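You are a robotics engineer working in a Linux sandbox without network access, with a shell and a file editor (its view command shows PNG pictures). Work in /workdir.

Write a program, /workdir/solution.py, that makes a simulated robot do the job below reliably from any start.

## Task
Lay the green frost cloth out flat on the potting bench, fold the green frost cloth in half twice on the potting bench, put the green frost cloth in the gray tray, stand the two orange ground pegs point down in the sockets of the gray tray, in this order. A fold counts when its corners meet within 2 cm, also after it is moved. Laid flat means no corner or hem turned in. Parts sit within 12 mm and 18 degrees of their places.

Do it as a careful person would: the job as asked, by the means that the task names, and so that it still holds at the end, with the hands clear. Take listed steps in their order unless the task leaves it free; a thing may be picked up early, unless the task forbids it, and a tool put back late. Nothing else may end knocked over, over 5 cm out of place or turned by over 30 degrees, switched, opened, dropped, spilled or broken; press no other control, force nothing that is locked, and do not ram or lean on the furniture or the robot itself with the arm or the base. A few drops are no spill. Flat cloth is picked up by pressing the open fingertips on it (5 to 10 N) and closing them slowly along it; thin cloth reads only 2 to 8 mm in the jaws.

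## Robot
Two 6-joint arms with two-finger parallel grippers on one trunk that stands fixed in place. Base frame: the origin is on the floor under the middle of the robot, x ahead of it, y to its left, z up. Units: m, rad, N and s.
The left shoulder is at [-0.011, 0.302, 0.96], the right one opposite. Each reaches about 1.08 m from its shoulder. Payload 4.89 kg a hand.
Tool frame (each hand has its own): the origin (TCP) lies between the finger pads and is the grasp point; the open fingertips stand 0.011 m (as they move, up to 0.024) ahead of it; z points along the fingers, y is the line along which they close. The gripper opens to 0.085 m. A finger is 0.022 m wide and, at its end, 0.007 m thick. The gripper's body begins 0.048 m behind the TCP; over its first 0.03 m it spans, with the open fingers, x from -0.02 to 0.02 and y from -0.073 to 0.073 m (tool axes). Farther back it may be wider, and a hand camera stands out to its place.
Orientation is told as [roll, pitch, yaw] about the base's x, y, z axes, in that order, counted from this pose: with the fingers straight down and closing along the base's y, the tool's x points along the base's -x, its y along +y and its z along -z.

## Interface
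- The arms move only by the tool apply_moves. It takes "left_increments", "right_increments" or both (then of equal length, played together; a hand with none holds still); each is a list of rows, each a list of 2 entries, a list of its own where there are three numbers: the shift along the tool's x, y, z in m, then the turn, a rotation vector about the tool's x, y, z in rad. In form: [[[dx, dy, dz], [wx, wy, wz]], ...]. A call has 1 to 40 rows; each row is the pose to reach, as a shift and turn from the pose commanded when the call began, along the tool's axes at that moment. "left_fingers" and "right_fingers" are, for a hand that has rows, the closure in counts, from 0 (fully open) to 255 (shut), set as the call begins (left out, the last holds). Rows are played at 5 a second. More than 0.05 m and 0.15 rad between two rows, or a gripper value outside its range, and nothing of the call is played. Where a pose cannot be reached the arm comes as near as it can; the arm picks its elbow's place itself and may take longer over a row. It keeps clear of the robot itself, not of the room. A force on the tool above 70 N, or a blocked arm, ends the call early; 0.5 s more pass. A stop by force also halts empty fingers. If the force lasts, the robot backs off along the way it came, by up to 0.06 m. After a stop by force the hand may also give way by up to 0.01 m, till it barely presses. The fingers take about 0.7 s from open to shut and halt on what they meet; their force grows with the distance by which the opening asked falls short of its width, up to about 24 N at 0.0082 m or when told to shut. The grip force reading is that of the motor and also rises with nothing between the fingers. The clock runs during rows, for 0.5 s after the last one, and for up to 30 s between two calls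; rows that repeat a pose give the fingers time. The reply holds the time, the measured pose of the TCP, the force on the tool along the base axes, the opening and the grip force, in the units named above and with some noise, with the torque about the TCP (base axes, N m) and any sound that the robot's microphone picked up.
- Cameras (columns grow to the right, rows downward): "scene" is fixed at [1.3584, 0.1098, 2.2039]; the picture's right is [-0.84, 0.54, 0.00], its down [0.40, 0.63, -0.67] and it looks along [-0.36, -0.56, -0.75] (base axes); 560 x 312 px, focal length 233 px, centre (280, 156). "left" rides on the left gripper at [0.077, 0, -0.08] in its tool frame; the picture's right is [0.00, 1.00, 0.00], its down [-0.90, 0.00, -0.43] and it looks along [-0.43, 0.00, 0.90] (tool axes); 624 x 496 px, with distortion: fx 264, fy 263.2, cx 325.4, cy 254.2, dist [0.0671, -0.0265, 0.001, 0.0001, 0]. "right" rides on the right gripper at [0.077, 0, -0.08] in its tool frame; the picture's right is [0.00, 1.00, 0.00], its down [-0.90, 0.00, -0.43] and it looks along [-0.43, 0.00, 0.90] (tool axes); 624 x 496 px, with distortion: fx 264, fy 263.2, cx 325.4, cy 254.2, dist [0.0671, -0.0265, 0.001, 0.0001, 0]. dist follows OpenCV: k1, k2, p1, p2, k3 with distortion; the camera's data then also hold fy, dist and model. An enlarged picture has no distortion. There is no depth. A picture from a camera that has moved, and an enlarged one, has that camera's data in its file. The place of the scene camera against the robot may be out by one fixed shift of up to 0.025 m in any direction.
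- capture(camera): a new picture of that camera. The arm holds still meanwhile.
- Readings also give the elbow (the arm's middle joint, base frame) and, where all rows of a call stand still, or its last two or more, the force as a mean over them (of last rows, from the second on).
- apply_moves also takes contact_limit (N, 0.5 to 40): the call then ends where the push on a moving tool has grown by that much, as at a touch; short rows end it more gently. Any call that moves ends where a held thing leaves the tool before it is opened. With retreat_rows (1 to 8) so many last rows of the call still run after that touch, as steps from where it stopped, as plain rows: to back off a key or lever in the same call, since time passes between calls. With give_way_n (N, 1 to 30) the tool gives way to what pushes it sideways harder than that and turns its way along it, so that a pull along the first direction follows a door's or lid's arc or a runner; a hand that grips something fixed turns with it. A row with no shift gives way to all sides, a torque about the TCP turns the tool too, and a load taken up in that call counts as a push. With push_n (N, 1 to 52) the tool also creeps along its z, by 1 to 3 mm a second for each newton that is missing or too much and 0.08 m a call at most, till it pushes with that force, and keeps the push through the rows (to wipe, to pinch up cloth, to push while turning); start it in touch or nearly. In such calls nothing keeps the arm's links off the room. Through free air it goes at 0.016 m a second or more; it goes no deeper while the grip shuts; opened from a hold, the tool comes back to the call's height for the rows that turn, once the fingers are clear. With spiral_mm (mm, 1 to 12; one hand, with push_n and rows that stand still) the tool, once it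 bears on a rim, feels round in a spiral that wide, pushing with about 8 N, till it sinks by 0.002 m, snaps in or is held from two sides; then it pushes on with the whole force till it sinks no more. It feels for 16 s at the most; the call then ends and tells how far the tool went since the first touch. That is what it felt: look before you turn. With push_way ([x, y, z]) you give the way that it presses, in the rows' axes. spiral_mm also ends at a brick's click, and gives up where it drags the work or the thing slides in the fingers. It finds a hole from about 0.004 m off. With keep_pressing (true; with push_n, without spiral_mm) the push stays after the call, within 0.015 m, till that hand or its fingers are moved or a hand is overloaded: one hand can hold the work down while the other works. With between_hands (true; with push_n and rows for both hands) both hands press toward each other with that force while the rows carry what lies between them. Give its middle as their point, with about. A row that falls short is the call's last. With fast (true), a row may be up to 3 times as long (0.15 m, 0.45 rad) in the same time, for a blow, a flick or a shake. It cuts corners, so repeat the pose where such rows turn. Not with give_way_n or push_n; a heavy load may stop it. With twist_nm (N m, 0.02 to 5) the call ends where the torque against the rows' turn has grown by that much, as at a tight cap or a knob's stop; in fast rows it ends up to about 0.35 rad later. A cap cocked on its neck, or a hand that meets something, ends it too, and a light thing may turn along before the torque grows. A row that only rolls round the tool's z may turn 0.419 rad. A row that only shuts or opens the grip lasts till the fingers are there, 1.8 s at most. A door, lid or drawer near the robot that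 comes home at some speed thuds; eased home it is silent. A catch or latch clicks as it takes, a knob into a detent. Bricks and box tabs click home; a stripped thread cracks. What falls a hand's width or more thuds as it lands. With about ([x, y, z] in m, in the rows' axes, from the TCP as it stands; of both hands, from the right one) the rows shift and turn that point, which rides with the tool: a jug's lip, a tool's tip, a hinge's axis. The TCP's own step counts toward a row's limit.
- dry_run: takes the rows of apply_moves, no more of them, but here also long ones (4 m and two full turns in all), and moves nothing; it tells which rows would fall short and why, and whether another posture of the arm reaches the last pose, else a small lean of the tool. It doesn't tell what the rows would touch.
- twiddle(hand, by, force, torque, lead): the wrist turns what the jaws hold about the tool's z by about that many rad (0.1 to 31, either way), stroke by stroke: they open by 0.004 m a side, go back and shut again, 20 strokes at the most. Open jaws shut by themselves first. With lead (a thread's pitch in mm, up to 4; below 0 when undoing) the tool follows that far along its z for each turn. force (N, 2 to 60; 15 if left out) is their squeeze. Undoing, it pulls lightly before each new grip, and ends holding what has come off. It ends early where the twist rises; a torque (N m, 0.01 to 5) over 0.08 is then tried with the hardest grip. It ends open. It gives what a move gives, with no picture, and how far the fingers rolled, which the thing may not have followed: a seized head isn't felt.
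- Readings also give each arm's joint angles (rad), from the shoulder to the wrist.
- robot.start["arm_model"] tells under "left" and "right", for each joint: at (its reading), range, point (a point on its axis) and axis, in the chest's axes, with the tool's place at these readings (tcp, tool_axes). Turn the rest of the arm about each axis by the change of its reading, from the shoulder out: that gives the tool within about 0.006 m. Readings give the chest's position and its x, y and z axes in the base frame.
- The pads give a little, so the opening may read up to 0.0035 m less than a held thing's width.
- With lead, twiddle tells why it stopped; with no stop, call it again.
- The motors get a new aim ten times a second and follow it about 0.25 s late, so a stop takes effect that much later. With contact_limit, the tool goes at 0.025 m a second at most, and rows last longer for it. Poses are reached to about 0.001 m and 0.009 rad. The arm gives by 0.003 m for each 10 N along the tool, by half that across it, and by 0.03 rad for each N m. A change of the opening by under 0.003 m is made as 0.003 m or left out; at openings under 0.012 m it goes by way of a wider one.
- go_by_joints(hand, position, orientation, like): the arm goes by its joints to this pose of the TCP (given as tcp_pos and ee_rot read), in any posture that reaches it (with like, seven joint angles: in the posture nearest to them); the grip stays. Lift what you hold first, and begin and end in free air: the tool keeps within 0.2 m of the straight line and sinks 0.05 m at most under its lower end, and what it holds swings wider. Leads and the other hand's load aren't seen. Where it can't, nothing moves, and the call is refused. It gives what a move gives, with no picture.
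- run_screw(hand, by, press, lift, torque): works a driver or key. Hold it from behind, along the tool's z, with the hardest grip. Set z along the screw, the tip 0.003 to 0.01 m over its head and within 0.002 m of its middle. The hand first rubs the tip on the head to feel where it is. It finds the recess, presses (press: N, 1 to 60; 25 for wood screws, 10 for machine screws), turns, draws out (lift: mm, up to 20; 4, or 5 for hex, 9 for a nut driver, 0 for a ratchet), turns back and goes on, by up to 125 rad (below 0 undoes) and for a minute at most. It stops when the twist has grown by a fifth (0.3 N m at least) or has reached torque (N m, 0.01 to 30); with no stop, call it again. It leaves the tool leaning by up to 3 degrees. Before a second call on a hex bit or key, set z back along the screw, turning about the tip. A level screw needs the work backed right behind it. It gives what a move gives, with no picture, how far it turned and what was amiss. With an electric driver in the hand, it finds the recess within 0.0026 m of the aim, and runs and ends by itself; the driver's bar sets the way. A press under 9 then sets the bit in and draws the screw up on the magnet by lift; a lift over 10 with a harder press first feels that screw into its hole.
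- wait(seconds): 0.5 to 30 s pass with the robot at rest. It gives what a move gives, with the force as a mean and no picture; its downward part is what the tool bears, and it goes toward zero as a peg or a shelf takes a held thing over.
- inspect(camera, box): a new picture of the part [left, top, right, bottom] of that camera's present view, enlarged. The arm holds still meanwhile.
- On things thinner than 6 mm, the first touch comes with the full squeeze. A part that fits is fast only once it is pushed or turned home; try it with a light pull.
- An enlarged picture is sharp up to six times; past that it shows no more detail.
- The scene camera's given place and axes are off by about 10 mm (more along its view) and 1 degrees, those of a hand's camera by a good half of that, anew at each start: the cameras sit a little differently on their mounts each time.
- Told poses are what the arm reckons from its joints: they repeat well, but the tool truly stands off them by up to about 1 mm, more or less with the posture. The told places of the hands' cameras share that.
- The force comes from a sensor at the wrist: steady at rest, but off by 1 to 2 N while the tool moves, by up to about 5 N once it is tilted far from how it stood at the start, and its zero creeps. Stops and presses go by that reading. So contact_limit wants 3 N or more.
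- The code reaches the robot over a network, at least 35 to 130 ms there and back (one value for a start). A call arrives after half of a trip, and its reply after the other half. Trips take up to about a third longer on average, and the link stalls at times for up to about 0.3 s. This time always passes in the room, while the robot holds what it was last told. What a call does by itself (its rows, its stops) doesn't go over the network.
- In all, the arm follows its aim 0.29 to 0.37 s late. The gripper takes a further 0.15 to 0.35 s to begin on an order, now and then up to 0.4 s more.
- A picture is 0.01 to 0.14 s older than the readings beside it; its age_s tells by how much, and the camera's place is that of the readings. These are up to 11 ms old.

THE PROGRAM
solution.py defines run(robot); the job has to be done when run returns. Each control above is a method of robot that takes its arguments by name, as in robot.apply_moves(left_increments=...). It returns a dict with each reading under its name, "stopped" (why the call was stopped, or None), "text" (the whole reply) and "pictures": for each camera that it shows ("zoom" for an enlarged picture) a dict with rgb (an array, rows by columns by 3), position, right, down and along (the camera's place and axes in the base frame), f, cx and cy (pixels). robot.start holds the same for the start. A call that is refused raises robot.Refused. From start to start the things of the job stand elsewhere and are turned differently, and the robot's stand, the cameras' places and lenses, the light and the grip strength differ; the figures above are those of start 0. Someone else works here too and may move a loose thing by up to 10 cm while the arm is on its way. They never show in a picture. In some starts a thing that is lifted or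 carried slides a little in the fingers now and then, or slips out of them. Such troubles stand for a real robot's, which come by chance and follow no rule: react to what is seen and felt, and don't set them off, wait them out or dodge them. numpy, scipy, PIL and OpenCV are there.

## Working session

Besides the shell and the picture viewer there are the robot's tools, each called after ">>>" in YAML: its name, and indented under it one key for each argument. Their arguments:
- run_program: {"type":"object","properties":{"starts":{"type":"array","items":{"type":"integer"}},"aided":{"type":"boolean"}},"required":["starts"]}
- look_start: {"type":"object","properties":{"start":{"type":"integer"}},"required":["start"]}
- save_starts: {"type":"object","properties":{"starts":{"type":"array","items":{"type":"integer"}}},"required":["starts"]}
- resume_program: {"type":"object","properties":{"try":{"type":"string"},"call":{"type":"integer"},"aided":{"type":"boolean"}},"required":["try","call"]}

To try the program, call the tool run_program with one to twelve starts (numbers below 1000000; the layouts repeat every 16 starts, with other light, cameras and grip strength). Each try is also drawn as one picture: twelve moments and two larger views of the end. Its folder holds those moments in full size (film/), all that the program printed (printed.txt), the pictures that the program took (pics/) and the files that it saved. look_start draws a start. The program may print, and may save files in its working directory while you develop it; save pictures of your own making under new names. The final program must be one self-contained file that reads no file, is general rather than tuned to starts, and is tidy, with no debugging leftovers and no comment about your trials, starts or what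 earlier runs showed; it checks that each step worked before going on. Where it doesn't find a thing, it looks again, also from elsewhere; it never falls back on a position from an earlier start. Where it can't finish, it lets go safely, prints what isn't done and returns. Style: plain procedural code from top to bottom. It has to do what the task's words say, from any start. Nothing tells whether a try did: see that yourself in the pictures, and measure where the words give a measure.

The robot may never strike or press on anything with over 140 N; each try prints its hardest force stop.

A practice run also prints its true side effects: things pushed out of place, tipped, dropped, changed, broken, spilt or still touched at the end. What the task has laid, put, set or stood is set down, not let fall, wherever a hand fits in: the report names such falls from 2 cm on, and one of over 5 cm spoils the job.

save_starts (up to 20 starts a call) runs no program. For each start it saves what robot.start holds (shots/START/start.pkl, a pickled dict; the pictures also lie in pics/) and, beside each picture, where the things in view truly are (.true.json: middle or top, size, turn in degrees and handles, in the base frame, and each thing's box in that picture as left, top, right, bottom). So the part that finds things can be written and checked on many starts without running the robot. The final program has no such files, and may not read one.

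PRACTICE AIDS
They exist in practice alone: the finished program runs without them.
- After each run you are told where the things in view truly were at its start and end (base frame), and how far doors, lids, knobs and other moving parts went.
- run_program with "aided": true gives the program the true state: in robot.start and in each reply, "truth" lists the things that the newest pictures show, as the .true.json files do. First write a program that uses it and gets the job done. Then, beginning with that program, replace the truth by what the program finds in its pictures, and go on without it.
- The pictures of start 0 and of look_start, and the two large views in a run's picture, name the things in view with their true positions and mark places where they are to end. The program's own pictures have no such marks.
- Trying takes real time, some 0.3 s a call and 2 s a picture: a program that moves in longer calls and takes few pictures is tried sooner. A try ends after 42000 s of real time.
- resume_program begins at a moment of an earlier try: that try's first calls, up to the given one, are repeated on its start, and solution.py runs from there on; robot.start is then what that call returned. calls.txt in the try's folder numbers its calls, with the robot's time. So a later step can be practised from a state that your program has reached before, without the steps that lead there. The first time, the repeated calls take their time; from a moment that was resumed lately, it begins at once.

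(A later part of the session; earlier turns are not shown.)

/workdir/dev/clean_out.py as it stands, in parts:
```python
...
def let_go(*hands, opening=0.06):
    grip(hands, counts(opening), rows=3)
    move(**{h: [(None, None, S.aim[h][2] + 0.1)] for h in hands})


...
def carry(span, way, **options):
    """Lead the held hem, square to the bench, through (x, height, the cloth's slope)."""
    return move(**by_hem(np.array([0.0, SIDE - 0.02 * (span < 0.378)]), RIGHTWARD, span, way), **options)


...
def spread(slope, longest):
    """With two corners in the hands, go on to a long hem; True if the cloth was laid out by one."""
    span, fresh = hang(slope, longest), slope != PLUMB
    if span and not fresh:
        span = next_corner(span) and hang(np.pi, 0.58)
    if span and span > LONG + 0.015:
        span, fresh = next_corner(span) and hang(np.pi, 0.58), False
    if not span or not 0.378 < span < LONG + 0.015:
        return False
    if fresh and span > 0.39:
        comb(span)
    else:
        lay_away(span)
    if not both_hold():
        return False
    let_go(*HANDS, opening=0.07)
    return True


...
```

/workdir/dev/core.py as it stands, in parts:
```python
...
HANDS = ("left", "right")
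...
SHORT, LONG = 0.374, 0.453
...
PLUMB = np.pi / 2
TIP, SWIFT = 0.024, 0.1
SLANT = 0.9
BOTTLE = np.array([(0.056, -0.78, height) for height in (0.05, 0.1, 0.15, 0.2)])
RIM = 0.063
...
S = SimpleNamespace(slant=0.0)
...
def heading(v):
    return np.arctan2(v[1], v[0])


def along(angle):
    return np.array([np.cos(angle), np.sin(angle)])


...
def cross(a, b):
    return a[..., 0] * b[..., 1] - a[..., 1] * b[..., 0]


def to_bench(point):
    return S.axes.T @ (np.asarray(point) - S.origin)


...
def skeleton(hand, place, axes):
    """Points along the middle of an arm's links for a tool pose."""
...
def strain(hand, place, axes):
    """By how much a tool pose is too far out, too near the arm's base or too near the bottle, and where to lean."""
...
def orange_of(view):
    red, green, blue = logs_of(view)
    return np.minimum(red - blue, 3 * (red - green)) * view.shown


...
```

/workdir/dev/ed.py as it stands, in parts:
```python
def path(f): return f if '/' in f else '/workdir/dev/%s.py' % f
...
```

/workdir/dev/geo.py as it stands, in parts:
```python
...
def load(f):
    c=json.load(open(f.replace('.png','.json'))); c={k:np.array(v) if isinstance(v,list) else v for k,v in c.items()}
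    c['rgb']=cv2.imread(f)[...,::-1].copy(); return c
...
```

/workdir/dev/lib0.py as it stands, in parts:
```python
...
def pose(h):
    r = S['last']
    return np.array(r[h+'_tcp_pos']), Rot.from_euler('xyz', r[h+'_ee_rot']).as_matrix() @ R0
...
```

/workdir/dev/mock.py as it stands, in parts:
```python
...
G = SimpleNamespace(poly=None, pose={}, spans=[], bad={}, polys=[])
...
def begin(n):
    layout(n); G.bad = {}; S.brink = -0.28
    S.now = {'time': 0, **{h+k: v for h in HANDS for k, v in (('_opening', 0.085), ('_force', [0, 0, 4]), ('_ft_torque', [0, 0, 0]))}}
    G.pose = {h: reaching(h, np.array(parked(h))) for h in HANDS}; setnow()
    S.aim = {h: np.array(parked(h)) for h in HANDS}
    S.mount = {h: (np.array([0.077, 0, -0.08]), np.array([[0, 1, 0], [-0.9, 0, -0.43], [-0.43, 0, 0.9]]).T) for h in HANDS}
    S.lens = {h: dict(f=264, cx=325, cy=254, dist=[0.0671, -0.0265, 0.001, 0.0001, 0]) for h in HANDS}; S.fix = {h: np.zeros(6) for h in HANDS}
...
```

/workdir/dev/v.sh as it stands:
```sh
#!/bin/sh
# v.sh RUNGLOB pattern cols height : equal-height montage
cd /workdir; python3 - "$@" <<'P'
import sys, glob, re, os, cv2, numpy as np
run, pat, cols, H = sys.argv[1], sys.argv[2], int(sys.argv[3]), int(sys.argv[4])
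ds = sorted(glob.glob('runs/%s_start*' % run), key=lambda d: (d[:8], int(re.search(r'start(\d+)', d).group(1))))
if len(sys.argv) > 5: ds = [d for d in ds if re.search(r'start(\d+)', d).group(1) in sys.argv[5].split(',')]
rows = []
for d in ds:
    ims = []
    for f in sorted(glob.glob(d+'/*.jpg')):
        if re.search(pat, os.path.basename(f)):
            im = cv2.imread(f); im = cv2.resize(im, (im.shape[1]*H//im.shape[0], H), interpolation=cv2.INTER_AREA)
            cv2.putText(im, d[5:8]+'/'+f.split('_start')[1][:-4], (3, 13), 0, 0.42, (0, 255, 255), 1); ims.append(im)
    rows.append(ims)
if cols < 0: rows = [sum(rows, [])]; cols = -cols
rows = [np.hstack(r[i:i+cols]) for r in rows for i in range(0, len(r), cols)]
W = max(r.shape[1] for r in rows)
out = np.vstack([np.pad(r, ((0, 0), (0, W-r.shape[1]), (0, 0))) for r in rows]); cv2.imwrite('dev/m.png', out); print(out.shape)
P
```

View /workdir/dev/m.png

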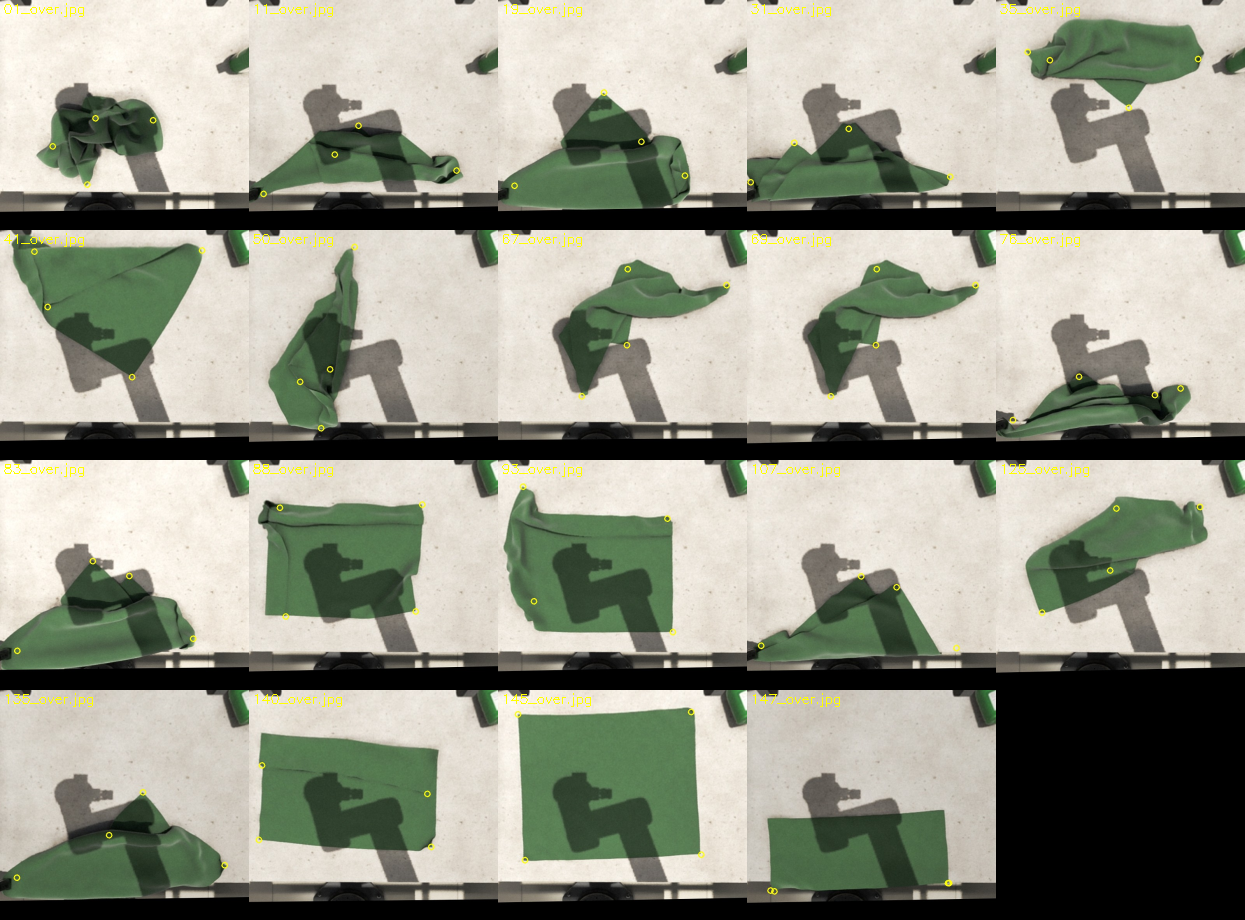

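```bash
cd /workdir; dev/v.sh 091 '^(36|37|38|39|40)_' 5 300 42; grep -E "^[0-9]+ 4[0-6][0-9]\.[0-9] s" runs/091_start42/calls.txt | awk '{printf "%s:%s:%s ", $1,$2,substr($4,1,4)}'; ls runs/091_start42; ls runs/091_start42/pics | sed -n '1,5p'
```

```text
(300, 1976, 3)
216:401.2:appl 217:404.2:appl 218:404.2:insp 219:406.4:appl 220:406.4:insp 221:408.1:appl 222:409.6:appl 223:410.4:appl 224:412.3:appl 225:413.9:appl 226:415.5:appl 227:415.6:insp 228:417.2:appl 229:418.8:appl 230:419.6:appl 231:421.4:appl 232:424.6:appl 233:424.7:insp 234:426.7:appl 235:428.4:appl 236:429.2:appl 237:431.2:appl 238:432.8:appl 239:435.9:appl 240:444.4:appl 241:449.2:appl 242:449.2:insp 243:451.5:appl 244:459.2:appl 245:459.2:insp 246:461.4:appl 247:463.4:appl 248:466.6:appl 01_over.jpg
02_close.jpg
03_tail.jpg
04_tail.jpg
05_tail.jpg
06_tail.jpg
07_tail.jpg
08_close.jpg
09_close.jpg
100_tail.jpg
101_tail.jpg
102_tail.jpg
103_tail.jpg
104_tail.jpg
105_close.jpg
106_hang.jpg
107_over.jpg
108_close.jpg
109_close.jpg
10_hang.jpg
110_hang.jpg
111_tail.jpg
112_tail.jpg
113_tail.jpg
114_tail.jpg
115_tail.jpg
116_tail.jpg
117_tail.jpg
118_tail.jpg
119_tail.jpg
11_over.jpg
120_tail.jpg
121_tail.jpg
122_tail.jpg
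123_tail.jpg
124_tail.jpg
125_over.jpg
126_close.jpg
127_close.jpg
128_tail.jpg
129_tail.jpg
12_close.jpg
130_tail.jpg
131_tail.jpg
132_tail.jpg
133_close.jpg
134_hang.jpg
135_over.jpg
136_close.jpg
137_close.jpg
138_hang.jpg
139_away.jpg
13_hang.jpg
140_over.jpg
141_close.jpg
142_close.jpg
143_hang.jpg
144_away.jpg
145_over.jpg
146_hang.jpg
147_over.jpg
148_close.jpg
149_close.jpg
14_tail.jpg
150_close.jpg
151_close.jpg
152_kit.jpg
153_peg.jpg
154_hand.jpg
155_kit.jpg
156_peg.jpg
157_hand.jpg
158_kit.jpg
15_tail.jpg
16_tail.jpg
17_close.jpg
18_hang.jpg
19_over.jpg
20_close.jpg
21_close.jpg
22_hang.jpg
23_tail.jpg
24_tail.jpg
25_tail.jpg
26_tail.jpg
27_close.jpg
28_close.jpg
29_close.jpg
30_hang.jpg
31_over.jpg
32_close.jpg
33_hang.jpg
34_away.jpg
35_over.jpg
36_close.jpg
37_close.jpg
38_close.jpg
39_hang.jpg
40_away.jpg
41_over.jpg
42_close.jpg
43_tail.jpg
44_tail.jpg
45_tail.jpg
46_tail.jpg
47_tail.jpg
48_tail.jpg
49_tail.jpg
50_over.jpg
51_close.jpg
52_tail.jpg
53_tail.jpg
54_tail.jpg
55_tail.jpg
56_tail.jpg
57_tail.jpg
58_tail.jpg
59_tail.jpg
60_tail.jpg
61_tail.jpg
62_tail.jpg
63_tail.jpg
64_tail.jpg
65_tail.jpg
66_tail.jpg
67_over.jpg
68_close.jpg
69_over.jpg
70_close.jpg
71_close.jpg
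72_tail.jpg
73_tail.jpg
74_close.jpg
75_hang.jpg
76_over.jpg
77_close.jpg
78_hang.jpg
79_tail.jpg
80_tail.jpg
81_close.jpg
82_hang.jpg
83_over.jpg
84_close.jpg
85_close.jpg
86_hang.jpg
87_away.jpg
88_over.jpg
89_close.jpg
90_close.jpg
91_hang.jpg
92_away.jpg
93_over.jpg
94_close.jpg
95_close.jpg
96_close.jpg
97_hang.jpg
98_tail.jpg
99_tail.jpg
calls.txt
film
film.png
log.txt
pics
printed.txt
solution.py
000_left.json
000_left.png
000_right.json
000_right.png
000_scene.json
```

View /workdir/dev/m.png

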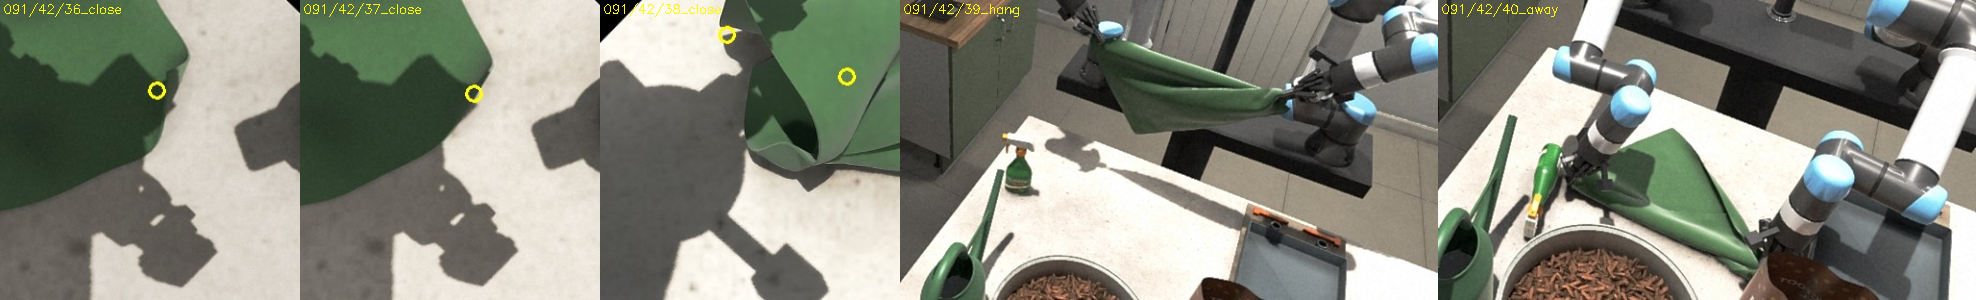

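```bash
cd /workdir; cat dev/mock.py | head -70; python3 - <<'P'
import json,glob
for n in (0,10,5):
    for f in glob.glob('shots/%d/pics/000_scene.true.json'%n):
        t=json.load(open(f)); t=t if isinstance(t,list) else t.get('things',t)
        for x in t:
            if 'bottle' in x['name'] or 'can' in x['name']: print(n,x)
P
```

```text
import sys, inspect, time
exec(open('/workdir/dev/kin.py').read().split("def skeleton")[0])
for f in 'flat fold pegs'.split(): exec(open('/workdir/dev/%s.py' % f).read())
scene2 = shown = scene = pairs = spread_of = keep = lambda *a, **k: None
look = lambda *a: None
near = inhand = lambda h: ''
D = SimpleNamespace(truth=None, f=[])
G = SimpleNamespace(poly=None, pose={}, spans=[], bad={}, polys=[])
def setnow():
    for h in HANDS:
        p, a = G.pose[h]
        S.now[h+'_tcp_pos'] = S.origin + S.axes @ p; S.now[h+'_ee_rot'] = Rotation.from_matrix(S.axes @ a @ DOWN).as_euler('xyz')
def flag(kind, v):
    st = [f.function for f in inspect.stack(0)[2:8] if f.function not in ('move', 'act', 'check', 'carry', '<module>', 'flag', 'rise', 'grip')][:2]
    k = (kind, '<'.join(st))
    if v > 0 and v > G.bad.get(k, (0,))[0]: G.bad[k] = (round(float(v), 3), [G.pose[h][0].round(2).tolist() for h in HANDS])
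def check():
    sk = {h: skeleton(h, *G.pose[h]) for h in HANDS}
    flag('arms', 0.18 - cdist(*sk.values()).min())
    for h in HANDS:
        p, a = G.pose[h]; flag('strain ' + h, strain(h, p, a)[0] - 0.003)
        b = arm_span(h, p, a)[1]; side = np.array([*along(b+np.pi/2), 0]); ax = unit(np.cross(a[:, 2], side))
        flag('j5 ' + h, abs(a[:, 2] @ side) - 0.97)
        j6 = np.arctan2(a[:, 1] @ ax, a[:, 1] @ np.cross(ax, a[:, 2]))
        flag('j6 ' + h, abs(j6) - 2.95)
        body = np.vstack([sk[h][20:70], [p - t*a[:, 2] for t in (0.05, 0.1, 0.15)], p + a @ [0.077, 0, -0.08]])
        flag('bottle ' + h, 0.1 - cdist(body, [[0.056, -0.785, z] for z in (0.05, 0.1, 0.15, 0.19)]).min())
        flag('spout ' + h, 0.08 - cdist(body, [[0.23, -0.76, 0.26], [0.3, -0.7, 0.2]]).min())
        w = S.now[h + '_opening']
        hull = np.array([p + a @ [x, y, z] for z, rx, ry in ((-0.048, 0.02, 0.032 + w / 2), (-0.078, 0.025, 0.032 + w / 2), (-0.11, 0.035, 0.045), (-0.15, 0.04, 0.04)) for x in (-rx, rx) for y in (-ry, 0, ry)] + [p + a @ [0.1, y, -0.08] for y in (-0.025, 0.025)])
        flag('tray ' + h, np.minimum(np.minimum(0.15 - np.abs(hull[:, 0]), 0.13 - np.abs(hull[:, 1])), 0.07 - hull[:, 2]).max())
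        flag('pegs ' + h, np.minimum(np.minimum(0.03 - np.abs(hull[:, 0] + 0.227), 0.125 - np.abs(hull[:, 1])), 0.045 - hull[:, 2]).max())
        flag('low ' + h, 0.034 - body[body[:, 0] > S.brink - 0.04, 2].min(initial=1))
        w = S.now[h + '_opening']; kn = [p + a @ [x, s * (0.032 + w / 2), z] for x in (-0.02, 0.02) for s in (1, -1) for z in (-0.048, -0.078)]
        for nm, pts, r in (('beam ', body, 0.05), ('beamk ', np.array(kn), 0.0)):
            B = S.origin + pts @ S.axes.T; flag(nm + h, np.minimum(0.18 + r - B[:, 0], 0.8 + r - B[:, 2])[np.abs(B[:, 1]) < 0.55 + r].max(initial=0))
        flag('knuckle ' + h, max(min(k[0] - S.brink, 0.015 - k[2]) for k in kn))
def act(name, **args):
    S.now['stopped'] = None; S.now['text'] = ''
    if name == 'apply_moves':
        start = dict(G.pose); hs = [h for h in HANDS if h+'_increments' in args]; n = len(args[hs[0]+'_increments'])
        for h in hs:
            if h+'_fingers' in args: S.now[h+'_opening'] = max(0.006 if D.__dict__.get("thick") else 0.002, 0.0853*(1-args[h+'_fingers']/255))
        for i in range(n):
            for h in hs:
                d, w = args[h+'_increments'][i]; p, a = start[h]; new = p + a @ d, a @ Rotation.from_rotvec(w).as_matrix()
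                k = 3 if args.get('fast') else 1; assert np.linalg.norm(new[0]-G.pose[h][0]) < 0.0501*k and Rotation.from_matrix(G.pose[h][1].T @ new[1]).magnitude() < 0.1501*k
                G.pose[h] = new
            check(); S.now['time'] += 0.2
            T = {h: G.pose[h][0] + TIP*G.pose[h][1][:, 2] for h in HANDS}
            if 'contact_limit' in args and ((T[hs[0]][2] < 0 and T[hs[0]][0] > S.brink + 0.002) or (len(hs) == 2 and np.linalg.norm(T['left']-T['right']) > G.spans[0])):
                S.now['stopped'] = 'touch'
                if len(hs) == 2: G.spans.pop(0)
                break
        S.now['time'] += 0.7; setnow()
    return S.now
def zoom(hand, middle, half, height=0.002, cell=0.001, lowest=0):
    ticks = np.arange(-half, half, cell); x, y = np.meshgrid(middle[0]+ticks, middle[1]+ticks)
    rgb = np.full((*x.shape, 3), 180, np.uint8); c = np.array(middle[:2]) - half
    if G.polys and half > 0.3: G.poly = G.polys.pop(0)
    if half == 0.16 and G.pulls: G.pulls -= 1; cv2.fillPoly(rgb, [((np.array(rect(-0.3, -0.15, -0.22, -0.3))-c)/cell).round().astype(np.int32)], (60, 120, 70))
    cv2.fillPoly(rgb, [((np.array(G.poly)-c)/cell).round().astype(np.int32)], (60, 120, 70))
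    return SimpleNamespace(rgb=rgb, shown=np.ones(x.shape, bool), corner=c, cell=cell, x=x, y=y)
def rect(x0, x1, y0, y1): return [(x0, y0), (x0, y1), (x1, y1), (x1, y0)]
finger_loads = lambda *a: (4.5, 4.5)
def find_tray():
    move(left=[eye_pose("left", (-0.2, 0, 0.32), 0.0, 0.0)], fingers=0); return SimpleNamespace(middle=np.zeros(2), yaw=0.0)
def begin(n):
    layout(n); G.bad = {}; S.brink = -0.28
    S.now = {'time': 0, **{h+k: v for h in HANDS for k, v in (('_opening', 0.085), ('_force', [0, 0, 4]), ('_ft_torque', [0, 0, 0]))}}
10 {'name': 'small spray bottle trigger', 'centre': [0.78, -0.464, 0.98], 'handles': [[0.783, -0.47, 0.975]], 'moves': 'turns', 'axis': [0.94, 0.34, 0.0], 'pivot': [0.779, -0.46, 1.003], 'now': -0.0, 'shut_open': [0.0, 20.0]}
10 {'name': 'small spray bottle', 'centre': [0.77, -0.435, 0.912], 'size': [0.099, 0.052, 0.225], 'yaw': 110.0, 'tilt': 0, 'foot_top_z': [0.8, 1.025], 'box': [346, 187, 365, 220]}
```

```bash
cd /workdir; sed -n 70,100p dev/mock.py; sed -n 1,25p dev/kin.py; python3 - <<'P'
exec(open('/workdir/dev/mock.py').read().split("if __name__")[0])
import json,glob
for n in range(16):
    try: begin(n)
    except Exception as e: print(n,e); continue
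    for f in sorted(glob.glob('shots/%d/pics/000_*.true.json'%n)):
        t=json.load(open(f)); t=t if isinstance(t,list) else t.get('things',t)
        b=[x for x in t if x['name']=='small spray bottle']; tr=[x for x in t if x['name']=='small spray bottle trigger']
        if b:
            x=b[0]; print(n,to_bench(x['centre']).round(3), x['size'], round(x['yaw']-np.degrees(heading(S.axes[:,0]))), tr and to_bench(tr[0]['pivot']).round(3), [x['name'] for x in t][:0]); break
P
```

```text
    S.now = {'time': 0, **{h+k: v for h in HANDS for k, v in (('_opening', 0.085), ('_force', [0, 0, 4]), ('_ft_torque', [0, 0, 0]))}}
    G.pose = {h: reaching(h, np.array(parked(h))) for h in HANDS}; setnow()
    S.aim = {h: np.array(parked(h)) for h in HANDS}
    S.mount = {h: (np.array([0.077, 0, -0.08]), np.array([[0, 1, 0], [-0.9, 0, -0.43], [-0.43, 0, 0.9]]).T) for h in HANDS}
    S.lens = {h: dict(f=264, cx=325, cy=254, dist=[0.0671, -0.0265, 0.001, 0.0001, 0]) for h in HANDS}; S.fix = {h: np.zeros(6) for h in HANDS}
def report(n, *a):
    print(n, 't %.0f' % S.now['time'], *a)
    for k, v in G.bad.items(): print('    ', *k, *v)
if __name__ == '__main__':
  for n in map(int, sys.argv[1:]):
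    begin(n); r = []; D.thick = 0
    G.poly = rect(-0.2, -0.05, -0.3, -0.55); r.append(pick_corner('right', corners_of(overview())[0]))
    G.poly = [(-0.235, -0.25), (-0.19, -0.35), (-0.1, -0.35), (-0.12, -0.23)]; G.pulls = 4; r.append(take_tail())
    S.turn = {h: np.pi/2 for h in HANDS}; G.spans = [0.55, 0.34]
    G.polys = [[(-0.264, -0.21), (-0.264, -0.73), (-0.06, -0.39)]]; spread(PLUMB, 0.6); clear_hands()
    G.poly = rect(-0.22, 0.1, -0.21, -0.58); r.append(take_hem(near_hem(overview()))); sl = 0.0
    xt = min(farthest('left', SIDE-0.02, LONG, 1.6), farthest('right', SIDE, 0.0, 0.2) + 0.045, 0.1) - 0.045; r.append(round(xt, 2))
    G.spans = [0.355, 0.435]; G.polys = [rect(-0.264, xt, -0.21, -0.58)]; spread(sl, 0.4); r.append(dict(S.turn)); clear_hands()
    G.poly = rect(-0.22, 0.1, -0.19, -0.64); take_hem(near_hem(overview())); G.spans = [0.435]; spread(sl, 0.48); clear_hands()
    e = min(FAR, farthest("left", SIDE, 0.01, 0.65))
    G.poly = rect(-0.264, min(e, 0.09), -0.19, -0.64); r.append(tidy_up(overview(), []))
    G.poly = [(-0.264, -0.19), (-0.264, -0.64), (0.1, -0.64), (0.09, -0.19)]; r.append(tidy_up(overview(), []))
    for p, i in (((0.125, -0.205), (-1, -1)), ((0.125, -0.63), (-1, 1)), ((-0.22, -0.205), (1, -1)), ((-0.22, -0.63), (1, 1))):
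        c = SimpleNamespace(place=np.array(p), inward=unit(i)); r.append(bool(usable(c)) and turn_out(c))
    G.poly = rect(-0.23, 0.144, -0.19, -0.643); line = overview(); r.append(lies_flat(line)); G.spans = [0.435]; first_fold(line)
    D.thick = 1; G.poly = rect(-0.22, -0.035, -0.19, -0.643); second_fold(overview())
    G.poly = rect(-0.22, -0.035, -0.24, -0.47); into_tray(overview())
    park('right'); move(left=[(-0.2, -0.2, 0.3, 0, 0, 0)], fingers=255); clear_hands()
    report(n, r)
import sys, pickle, numpy as np
np.set_printoptions(suppress=True, precision=3, linewidth=200)
exec(open('/workdir/dev/core.py').read())
note = lambda *a: None
LAY = {0:(0.864,-0.05,0),1:(0.752,-0.399,-45),9:(0.823,-0.328,-45),2:(0.764,0.25,0),3:(0.814,0.2,0),7:(0.714,0.2,0),5:(0.914,0.2,0),8:(0.714,0.3,0),10:(0.714,0.35,0),11:(0.514,0.3,0),13:(0.814,0.15,0),14:(0.864,0.25,0),15:(0.664,0.25,0)}
def layout(n):
    x, y, a = LAY[n]; S.origin = np.array([x, y, 0.8]); S.axes = Rotation.from_euler('z', np.radians(a)).as_matrix()
    S.shoulder = {h: to_bench([0.06, s*0.42, 0.96]) for h, s in zip(HANDS, (1, -1))}
def skeleton(hand, place, axes):
    span, bearing = arm_span(hand, place, axes)
    side = np.array([*along(bearing + np.pi / 2), 0]); offset = (-0.134 if hand == 'left' else 0.134) * side
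    base, centre = S.shoulder[hand], place - 0.242 * axes[:, 2]
    wrist = centre - 0.1 * unit(np.cross(axes[:, 2], side))
    way = unit(wrist - offset - base); run = min(0.425, (span**2 + 0.425**2 - 0.392**2) / (2*span))
    elbow = base + run*way + np.sqrt(0.425**2 - run**2) * np.cross(way, side)
    joints = np.array([base, base+offset, elbow+offset, elbow, wrist-offset, wrist, centre, place-0.06*axes[:, 2], place+axes@[0.06, 0, -0.08]])
    return np.concatenate([np.linspace(a, b, 12) for a, b in zip(joints, joints[1:])])
def clearance(l, r, names=False):
    P = {h: np.array([*p, 0, 0, 0][:6], float) for h, p in zip(HANDS, (l, r))}
    a, b = (skeleton(h, P[h][:3], reaching(h, P[h])) for h in HANDS)
    d = np.linalg.norm(a[:, None] - b[None], axis=2); i, j = np.unravel_index(d.argmin(), d.shape)
    N = 'shoulder upper elbow fore w1 w2 tool cam'.split()
    return (round(d.min(), 3), N[i//12], N[j//12]) if names else d.min()
if __name__ == '__main__':
    h = np.pi/2
3 [ 0.056 -0.785  0.112] [0.099, 0.052, 0.225] 110 [] []
4 4
6 6
7 [ 0.056 -0.785  0.112] [0.099, 0.052, 0.225] 110 [] []
9 [ 0.057 -0.785  0.112] [0.099, 0.052, 0.225] 110 [] []
10 [ 0.056 -0.785  0.112] [0.099, 0.052, 0.225] 110 [ 0.065 -0.81   0.203] []
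11 [ 0.056 -0.785  0.112] [0.099, 0.052, 0.225] 110 [] []
12 12
15 [ 0.056 -0.785  0.112] [0.099, 0.052, 0.225] 110 [ 0.065 -0.81   0.203] []
```

```bash
cd /workdir; cat > dev/t16.py <<'P'
exec(open('/workdir/dev/mock.py').read().split("if __name__")[0])
HEAD = np.array([(0.039,-0.738,z) for z in (0.05,0.1,0.15,0.2,0.22)] + [(0.056,-0.785,0.22),(0.073,-0.83,0.22)])
check0 = check
def check():
    p, a = G.pose['right']; sk = skeleton('right', p, a); sk = np.vstack([sk[:60], np.linspace(sk[59], p - 0.05*a[:,2], 10), [p + a @ [0.077,0,-0.08]]])
    d = cdist(sk, HEAD); i, j = np.unravel_index(d.argmin(), d.shape); rec.append((d.min().round(3), i, HEAD[j], sk[i].round(3), (p + TIP*a[:,2]).round(3), round(strain('right', p, a)[0], 3)))
for n in map(int, sys.argv[1:]):
  for span in (0.41, 0.43, 0.459):
    for f in (comb, lay_away):
        begin(n); rec = []; S.turn = {'left': np.pi, 'right': 0.0}
        carry(span, [(-0.17, LONG + 0.02, PLUMB)]); rec = []; f(span); let_go(*HANDS, opening=0.07)
        print(n, span, f.__name__, *min(rec, key=lambda r: r[0]))
P
python3 dev/t16.py 10 7 11 15 5 0
```

```text
10 0.41 comb 0.063 39 [ 0.039 -0.738  0.22 ] [ 0.024 -0.715  0.277] [ 0.138 -0.595  0.022] -0.001
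10 0.41 lay_away 0.084 66 [ 0.039 -0.738  0.22 ] [ 0.01  -0.672  0.263] [ 0.05  -0.602  0.151] -0.044
10 0.43 comb 0.062 39 [ 0.039 -0.738  0.22 ] [ 0.025 -0.711  0.275] [ 0.138 -0.615  0.022] -0.001
10 0.43 lay_away 0.066 67 [ 0.039 -0.738  0.22 ] [ 0.017 -0.681  0.246] [ 0.05  -0.622  0.151] -0.029
10 0.459 comb 0.049 65 [ 0.039 -0.738  0.22 ] [ 0.015 -0.696  0.226] [ 0.058 -0.648  0.08 ] -0.003
10 0.459 lay_away 0.043 68 [ 0.039 -0.738  0.22 ] [ 0.023 -0.699  0.228] [ 0.05  -0.651  0.151] -0.006
7 0.41 comb 0.075 39 [ 0.039 -0.738  0.22 ] [-0.009 -0.735  0.278] [ 0.138 -0.595  0.022] -0.006
7 0.41 lay_away 0.084 66 [ 0.039 -0.738  0.22 ] [ 0.01  -0.672  0.263] [ 0.05  -0.602  0.151] -0.044
7 0.43 comb 0.07 64 [ 0.039 -0.738  0.22 ] [ 0.01  -0.678  0.244] [ 0.058 -0.619  0.08 ] -0.024
7 0.43 lay_away 0.066 67 [ 0.039 -0.738  0.22 ] [ 0.017 -0.681  0.246] [ 0.05  -0.622  0.151] -0.029
7 0.459 comb 0.049 65 [ 0.039 -0.738  0.22 ] [ 0.015 -0.696  0.226] [ 0.058 -0.648  0.08 ] -0.003
7 0.459 lay_away 0.043 68 [ 0.039 -0.738  0.22 ] [ 0.023 -0.699  0.228] [ 0.05  -0.651  0.151] -0.006
11 0.41 comb 0.065 39 [ 0.039 -0.738  0.22 ] [ 0.013 -0.723  0.277] [ 0.138 -0.595  0.022] -0.001
11 0.41 lay_away 0.084 66 [ 0.039 -0.738  0.22 ] [ 0.01  -0.672  0.263] [ 0.05  -0.602  0.151] -0.044
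11 0.43 comb 0.064 39 [ 0.039 -0.738  0.22 ] [ 0.014 -0.719  0.276] [ 0.138 -0.615  0.022] -0.001
11 0.43 lay_away 0.066 67 [ 0.039 -0.738  0.22 ] [ 0.017 -0.681  0.246] [ 0.05  -0.622  0.151] -0.029
11 0.459 comb 0.049 65 [ 0.039 -0.738  0.22 ] [ 0.015 -0.696  0.226] [ 0.058 -0.648  0.08 ] -0.003
11 0.459 lay_away 0.043 68 [ 0.039 -0.738  0.22 ] [ 0.023 -0.699  0.228] [ 0.05  -0.651  0.151] -0.006
15 0.41 comb 0.07 39 [ 0.039 -0.738  0.22 ] [-0.001 -0.735  0.278] [ 0.138 -0.595  0.022] -0.001
15 0.41 lay_away 0.084 66 [ 0.039 -0.738  0.22 ] [ 0.01  -0.672  0.263] [ 0.05  -0.602  0.151] -0.044
15 0.43 comb 0.069 39 [ 0.039 -0.738  0.22 ] [ 0.    -0.732  0.277] [ 0.138 -0.615  0.022] -0.002
15 0.43 lay_away 0.066 67 [ 0.039 -0.738  0.22 ] [ 0.017 -0.681  0.246] [ 0.05  -0.622  0.151] -0.029
15 0.459 comb 0.049 65 [ 0.039 -0.738  0.22 ] [ 0.015 -0.696  0.226] [ 0.058 -0.648  0.08 ] -0.003
15 0.459 lay_away 0.043 68 [ 0.039 -0.738  0.22 ] [ 0.023 -0.699  0.228] [ 0.05  -0.651  0.151] -0.006
5 0.41 comb 0.097 64 [ 0.039 -0.738  0.22 ] [ 0.004 -0.649  0.236] [ 0.046 -0.598  0.068] -0.049
5 0.41 lay_away 0.084 66 [ 0.039 -0.738  0.22 ] [ 0.01  -0.672  0.263] [ 0.05  -0.602  0.151] -0.044
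5 0.43 comb 0.079 64 [ 0.039 -0.738  0.22 ] [ 0.004 -0.669  0.236] [ 0.046 -0.618  0.068] -0.031
5 0.43 lay_away 0.066 67 [ 0.039 -0.738  0.22 ] [ 0.017 -0.681  0.246] [ 0.05  -0.622  0.151] -0.029
5 0.459 comb 0.052 64 [ 0.039 -0.738  0.22 ] [ 0.025 -0.689  0.228] [ 0.062 -0.646  0.057] -0.005
5 0.459 lay_away 0.043 68 [ 0.039 -0.738  0.22 ] [ 0.023 -0.699  0.228] [ 0.05  -0.651  0.151] -0.006
0 0.41 comb 0.136 63 [ 0.039 -0.738  0.22 ] [-0.019 -0.615  0.222] [-0.    -0.595  0.022] -0.082
0 0.41 lay_away 0.153 69 [ 0.039 -0.738  0.22 ] [-0.065 -0.63   0.25 ] [-0.048 -0.6    0.184] -0.092
0 0.43 comb 0.118 63 [ 0.039 -0.738  0.22 ] [-0.019 -0.635  0.222] [-0.    -0.615  0.022] -0.064
0 0.43 lay_away 0.14 69 [ 0.039 -0.738  0.22 ] [-0.065 -0.65   0.25 ] [-0.048 -0.62   0.184] -0.083
0 0.459 comb 0.094 63 [ 0.039 -0.738  0.22 ] [-0.019 -0.664  0.222] [-0.    -0.644  0.022] -0.038
0 0.459 lay_away 0.123 69 [ 0.039 -0.738  0.22 ] [-0.064 -0.672  0.229] [-0.048 -0.648  0.161] -0.071
```

```bash
cd /workdir; python3 - <<'P'
import sys; sys.path.insert(0,'dev'); from ed import *
sub('core', 'BOTTLE = np.array([(0.056, -0.78, height) for height in (0.05, 0.1, 0.15, 0.2)])', 'BOTTLE = np.array([(0.048, -0.763, 0.05), (0.048, -0.763, 0.1), (0.048, -0.763, 0.15), (0.042, -0.748, 0.21), (0.07, -0.82, 0.21)])')
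sub('flat', 'if span and span > LONG + 0.015:', 'if span and span > LONG:')
sub('flat', 'not 0.378 < span < LONG + 0.015', 'not 0.378 < span < LONG')
P
sed -i 's/0.41, 0.43, 0.459/0.42, 0.452/' dev/t16.py; python3 dev/t16.py 10 7 11 5;  for s in 43 46; do sed -n '/UNFINISHED the cloth\|VERDICT/,$p' runs/091_start$s/log.txt | awk '$1>1380 || ("'$s'"==46 && $1>1000)' | grep -E "peg|heads|slide|STOP|SHORT|ring|seated|slant" | cut -c1-150 | head -32; echo; done
```

```text
10 0.42 comb 0.084 64 [ 0.039 -0.738  0.22 ] [ 0.01  -0.663  0.245] [ 0.058 -0.609  0.08 ] -0.002
10 0.42 lay_away 0.075 67 [ 0.039 -0.738  0.22 ] [ 0.017 -0.671  0.246] [ 0.05  -0.612  0.151] -0.002
10 0.452 comb 0.071 39 [ 0.039 -0.738  0.22 ] [ 0.028 -0.704  0.281] [ 0.138 -0.638  0.034] 0.02
10 0.452 lay_away 0.069 68 [ 0.039 -0.738  0.22 ] [ 0.02  -0.674  0.236] [ 0.05  -0.644  0.151] -0.0
7 0.42 comb 0.084 64 [ 0.039 -0.738  0.22 ] [ 0.01  -0.663  0.245] [ 0.058 -0.609  0.08 ] -0.002
7 0.42 lay_away 0.075 67 [ 0.039 -0.738  0.22 ] [ 0.017 -0.671  0.246] [ 0.05  -0.612  0.151] -0.002
7 0.452 comb 0.08 39 [ 0.039 -0.738  0.22 ] [-0.013 -0.703  0.27 ] [ 0.132 -0.638  0.026] 0.012
7 0.452 lay_away 0.069 68 [ 0.039 -0.738  0.22 ] [ 0.02  -0.674  0.236] [ 0.05  -0.644  0.151] -0.0
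11 0.42 comb 0.081 39 [ 0.039 -0.738  0.22 ] [ 0.017 -0.708  0.292] [ 0.138 -0.605  0.038] 0.011
11 0.42 lay_away 0.075 67 [ 0.039 -0.738  0.22 ] [ 0.017 -0.671  0.246] [ 0.05  -0.612  0.151] -0.002
11 0.452 comb 0.073 39 [ 0.039 -0.738  0.22 ] [ 0.02  -0.701  0.28 ] [ 0.138 -0.638  0.034] 0.018
11 0.452 lay_away 0.069 68 [ 0.039 -0.738  0.22 ] [ 0.02  -0.674  0.236] [ 0.05  -0.644  0.151] -0.0
5 0.42 comb 0.088 64 [ 0.039 -0.738  0.22 ] [ 0.004 -0.659  0.236] [ 0.046 -0.608  0.068] -0.004
5 0.42 lay_away 0.075 67 [ 0.039 -0.738  0.22 ] [ 0.017 -0.671  0.246] [ 0.05  -0.612  0.151] -0.002
5 0.452 comb 0.085 64 [ 0.039 -0.738  0.22 ] [ 0.024 -0.655  0.233] [ 0.062 -0.639  0.057] -0.002
5 0.452 lay_away 0.069 68 [ 0.039 -0.738  0.22 ] [ 0.02  -0.674  0.236] [ 0.05  -0.644  0.151] -0.0
 1448 heads [np.float64(0.0), np.float64(0.0)]
 1450 peg left [-0.226  0.069] [-0.02 -1.  ] None
 1469 peg grip left [-0.226  0.065  0.026 -1.589 -0.4    0.   ] level 0.0121 0.0109
 1485 heads [np.float64(0.0), np.float64(0.0)]
 1490 heads [np.float64(0.0), np.float64(0.0)]
 1494 heads [np.float64(0.0), np.float64(0.0)]
 1499 heads [np.float64(0.0), np.float64(0.0)]
 1503 peg left [-0.227 -0.068] [0. 1.] (0.6, 0.0)
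 1518 peg grip left [-0.227 -0.096  0.026 -1.571 -0.6    0.   ] level 0.0121 0.0
 1524 heads [np.float64(0.0), np.float64(0.0)]
 1528 peg left [-0.222 -0.009] [-0.  1.] (0.6, 0.0)
 1544 peg grip left [-0.222 -0.038  0.026 -1.57  -0.6    0.   ] level 0.0120 0.0255
 1550 heads [np.float64(0.0), np.float64(0.0)]
 1552 peg left [-0.222 -0.008] [0.01 1.  ] (0.6, 0.0)
 1570 peg grip left [-0.222 -0.037  0.026 -1.58  -0.6    0.   ] level 0.0122 0.0109
 1580 slant 0.6 0.5500000000000003
 1580 ring 1.5 [0.0024 0.0018]
 1588 seated [-0.1543  0.0625  0.017 ] 0.0109
 1596 heads [np.float64(0.61), np.float64(0.0)]
 1600 heads [np.float64(0.6), np.float64(0.0)]
 1605 heads [np.float64(0.6), np.float64(0.0)]
 1609 heads [np.float64(0.6), np.float64(0.0)]
 1614 heads [np.float64(0.61), np.float64(0.0)]
 1618 heads [np.float64(0.61), np.float64(0.0)]
 1623 heads [np.float64(0.61), np.float64(0.0)]
 1627 heads [np.float64(0.61), np.float64(0.0)]
 1632 heads [np.float64(0.61), np.float64(0.0)]
 1634 UNFINISHED the pegs do not both stand in the sockets

 1033 heads [np.float64(0.0), np.float64(0.0)]
 1037 peg left [-0.226  0.069] [-0.01 -1.  ] (0.6, 0.0)
 1046 peg grip left [-0.226  0.097  0.026  1.565 -0.6    0.   ] level 0.0123 0.0
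 1053 heads [np.float64(0.0), np.float64(0.0)]
 1060 heads [np.float64(0.0), np.float64(0.0)]
 1073    slide [-0.198  0.013] [-0.03  0.  ] [-0. -0.  0.] [2.3, -0.1, 5.1] p4
 1076 heads [np.float64(0.0), np.float64(0.0)]
 1078 heads [np.float64(0.0), np.float64(0.0)]
 1079 heads [np.float64(0.0), np.float64(0.0)]
 1081 heads [np.float64(0.0), np.float64(0.0)]
 1082 heads [np.float64(0.0), np.float64(0.0)]
 1084 heads [np.float64(0.0), np.float64(0.0)]
 1086 heads [np.float64(0.0), np.float64(0.0)]
 1087 heads [np.float64(0.0), np.float64(0.0)]
 1095 heads [np.float64(0.0), np.float64(0.0)]
 1097 heads [np.float64(0.0), np.float64(0.0)]
 1098 heads [np.float64(0.0), np.float64(0.0)]
 1100 heads [np.float64(0.0), np.float64(0.0)]
 1102 heads [np.float64(0.0), np.float64(0.0)]
 1102 UNFINISHED the pegs do not both stand in the sockets
```

```bash
cd /workdir; python3 - <<'P'
import cv2, glob, numpy as np
rows=[]
for s,n in ((43,8),(46,8)):
    d='runs/091_start%d/'%s
    fs=sorted(glob.glob(d+'*_kit.jpg')+glob.glob(d+'*_peg.jpg'), key=lambda f:int(f.split('/')[-1].split('_')[0]))
    fs=fs[2:2+n] if s==43 else fs[:n]
    ims=[]
    for f in fs:
        im=cv2.resize(cv2.imread(f),(240,240),interpolation=cv2.INTER_AREA); cv2.putText(im,f.split('/')[-1],(3,13),0,0.45,(0,255,255),1); ims.append(im)
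    rows+= [np.hstack(ims[:4]), np.hstack(ims[4:])]
cv2.imwrite('dev/m.png',np.vstack(rows))
P
tail -22 runs/091_start46/calls.txt | awk '{printf "%s:%s:%s ", $1,$2,substr($4,1,4)}'
```

```text
552:1080.9:appl 553:1081.0:insp 554:1082.5:appl 555:1082.5:insp 556:1084.0:appl 557:1084.1:insp 558:1085.6:appl 559:1085.6:insp 560:1087.1:appl 561:1087.1:insp 562:1091.0:appl 563:1091.1:insp 564:1094.8:appl 565:1094.9:insp 566:1097.0:appl 567:1097.1:insp 568:1098.5:appl 569:1098.6:insp 570:1100.1:appl 571:1100.1:insp 572:1101.6:appl 573:1101.7:insp 
```

View /workdir/dev/m.png

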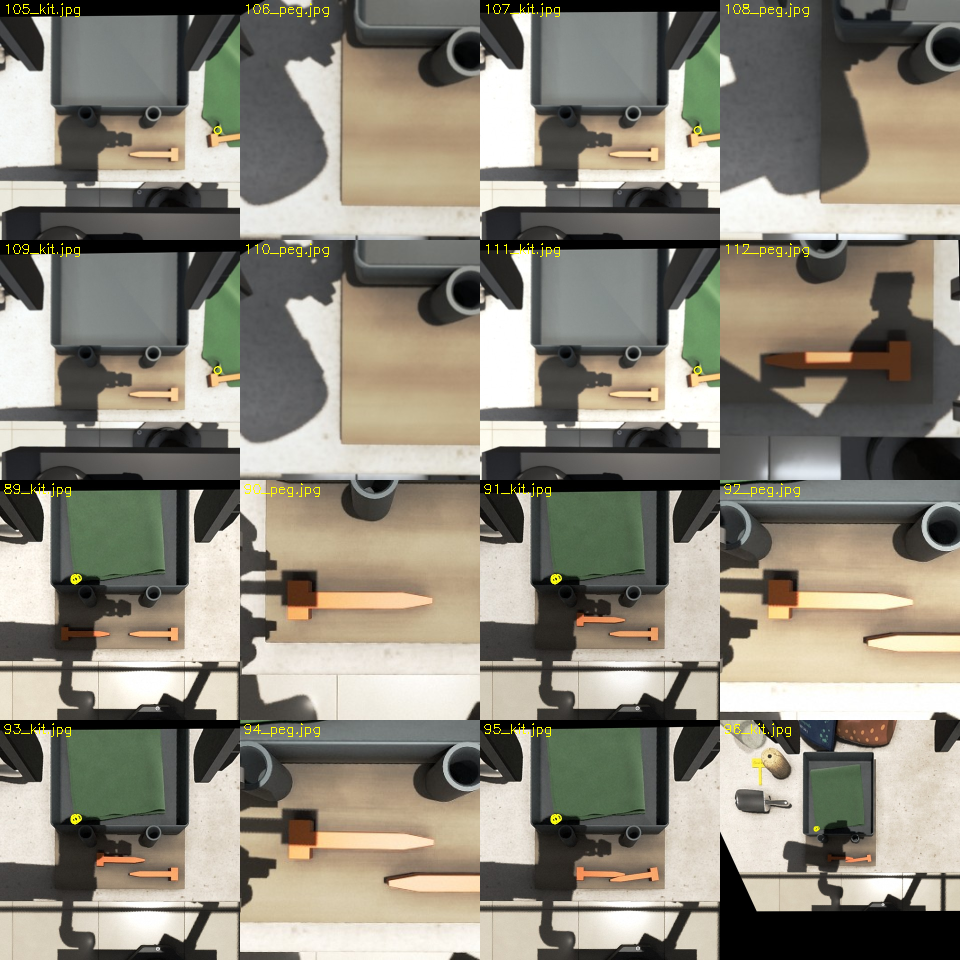

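```bash
cd /workdir; cat > dev/t17.py <<'P'
import glob, re, time
exec(open('/workdir/dev/core.py').read())
old_pegs = pegs_in
PEG = 0.096
def peg_among(cells, cell):
    """The cells that fill a peg's shape best, and how much of that shape they fill."""
    shape, fits = np.zeros((48, 14), np.float32), []
    shape[:8], shape[:38, 4:10], shape[:, 5:9] = 1, 1, 1
    for way in along(np.arange(72) * np.pi / 36).T:
        spots = np.stack([cells @ way, cross(way, cells)], 1) / 0.002
        spots = (spots - spots.min(0) + 7).astype(int)
        counts = np.zeros(spots.max(0) + (49, 15), np.float32)
        np.add.at(counts, tuple(spots.T), 1)
        fill = cv2.matchTemplate(counts, shape, cv2.TM_CCORR)
        at = np.unravel_index(fill.argmax(), fill.shape)
        near = np.zeros(counts.shape, np.uint8)
        near[at[0]:at[0] + 48, at[1]:at[1] + 14] = shape
        fits.append((fill.max() / shape.sum() * (cell / 0.002) ** 2, cv2.dilate(near, np.ones((5, 5)))[tuple(spots.T)] > 0))
    return max(fits, key=lambda fit: fit[0])
def new_pegs(view):
    orange, found = orange_of(view), []
    for level in (0.6, 0.52, 0.7, 0.45, 0.85, 0.39, 0.33, 0.27, 1.0, 0.22):
        labels = cv2.connectedComponents((orange > level).astype(np.uint8))[1]
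        for label in np.flatnonzero(np.abs(np.bincount(labels.ravel()) * view.cell ** 2 - 0.0018) < 0.0009):
            cells = np.stack([view.x[labels == label], view.y[labels == label]], 1)
            middle = cells.mean(0)
            way = np.linalg.svd(cells - middle, full_matrices=False)[2][0]
            run, side = (cells - middle) @ way, cross(way, cells - middle)
            place = middle + way * (run.max() + run.min()) / 2
            if (0.088 < np.ptp(run) < 0.115 and 0.02 < np.ptp(side) < 0.042
                    and all(np.linalg.norm(place - peg.place) > 0.02 for peg in found)):
                mid = np.abs(run - (run.max() + run.min()) / 2) < 0.015
                found.append(SimpleNamespace(place=place, way=way * np.sign(run.max() + run.min()), lv=level, area=len(cells) * view.cell ** 2, L=np.ptp(run), W=np.ptp(side), w=mid.sum() * view.cell ** 2 / 0.03, off=abs(run.max() + run.min()) / 2))
    return found
def view_of(f):
    im = cv2.imread(f)[..., ::-1][::-1, ::-1].transpose(1, 0, 2).copy(); cell = 0.0006 if 'peg' in f else 0.001
    t = (np.arange(im.shape[0]) - im.shape[0] / 2) * cell; x, y = np.meshgrid(t, t)
    return SimpleNamespace(rgb=im, shown=im.sum(2) > 12, x=x, y=y, cell=cell, corner=np.array([t[0], t[0]]))
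if __name__ == '__main__':
    R = []
    for f in sorted(glob.glob('runs/0[689]*/*_kit.jpg') + glob.glob('runs/0[689]*/*_peg.jpg')):
        for p in new_pegs(view_of(f)): R.append((p.w, p.W, p.L, p.area, p.off, p.lv, f[5:], p.place.round(2)))
    A = np.array([r[:6] for r in R]); print(len(A)); print(np.percentile(A, [0, 2, 10, 50, 90, 98, 100], axis=0).round(4))
    for r in sorted(R, key=lambda r: -r[0])[:24]: print(np.round(r[:6], 4), *r[6:])
P
python3 dev/t17.py
```

```text
247
[[0.0026 0.02   0.0894 0.001  0.0006 0.22  ]
 [0.0069 0.0209 0.0936 0.0011 0.0014 0.22  ]
 [0.0084 0.026  0.096  0.0013 0.0048 0.27  ]
 [0.0126 0.028  0.0978 0.0014 0.009  0.6   ]
 [0.015  0.031  0.105  0.0016 0.0103 0.6   ]
 [0.0158 0.035  0.11   0.0017 0.015  0.6   ]
 [0.0226 0.0377 0.1141 0.0021 0.0231 0.6   ]]
[0.0226 0.0336 0.0967 0.0021 0.0055 0.39  ] 089_start29/83_peg.jpg [0.03 0.03]
[0.0165 0.0299 0.1012 0.0013 0.0014 0.33  ] 089_start27/69_peg.jpg [-0.05  0.02]
[0.0164 0.032  0.0981 0.0017 0.008  0.6   ] 089_start27/68_kit.jpg [-0.03  0.05]
[0.016  0.031  0.099  0.0018 0.0081 0.6   ] 062_start0/62_kit.jpg [-0.07  0.07]
[0.0159 0.0287 0.1013 0.0014 0.0017 0.45  ] 091_start43/113_kit.jpg [-0.06 -0.01]
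[0.0158 0.034  0.105  0.002  0.0087 0.39  ] 091_start43/103_kit.jpg [-0.07 -0.07]
[0.0157 0.0291 0.0981 0.0017 0.0086 0.6   ] 089_start21/69_kit.jpg [-0.07  0.07]
[0.0156 0.025  0.0992 0.0013 0.0069 0.33  ] 091_start43/114_peg.jpg [0.05 0.03]
[0.0156 0.0281 0.0972 0.0016 0.0083 0.6   ] 091_start33/117_kit.jpg [-0.07  0.07]
[0.0155 0.029  0.0981 0.0017 0.0084 0.6   ] 062_start5/44_kit.jpg [-0.07  0.07]
[0.0155 0.03   0.0981 0.0016 0.0092 0.6   ] 089_start27/74_kit.jpg [-0.07  0.05]
[0.0155 0.0291 0.1002 0.0017 0.0086 0.6   ] 089_start29/77_kit.jpg [-0.07  0.07]
[0.0155 0.028  0.097  0.0017 0.0072 0.6   ] 091_start32/93_kit.jpg [-0.07  0.07]
[0.0155 0.0311 0.0971 0.0017 0.0089 0.6   ] 091_start46/93_kit.jpg [-0.04 -0.  ]
[0.0153 0.03   0.0981 0.0016 0.0095 0.6   ] 091_start46/89_kit.jpg [-0.07  0.07]
[0.0153 0.029  0.097  0.0016 0.0075 0.6   ] 089_start27/66_kit.jpg [-0.07  0.07]
[0.0153 0.03   0.0971 0.0016 0.0082 0.6   ] 089_start27/83_kit.jpg [-0.07  0.05]
[0.0152 0.03   0.096  0.0016 0.0077 0.6   ] 089_start27/79_kit.jpg [-0.07  0.05]
[0.0151 0.028  0.097  0.0016 0.0078 0.6   ] 062_start10/45_kit.jpg [-0.07  0.07]
[0.0151 0.0291 0.0981 0.0016 0.0099 0.6   ] 062_start14/38_kit.jpg [-0.07  0.07]
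[0.0151 0.0296 0.0974 0.0016 0.0075 0.6   ] 091_start32/95_kit.jpg [-0.07  0.06]
[0.015  0.029  0.098  0.0016 0.0083 0.6   ] 062_start7/42_kit.jpg [-0.07 -0.07]
[0.015  0.028  0.098  0.0016 0.0087 0.6   ] 062_start7/42_kit.jpg [-0.07  0.07]
[0.015  0.0311 0.0971 0.0016 0.0089 0.6   ] 091_start46/91_kit.jpg [-0.04 -0.  ]
```

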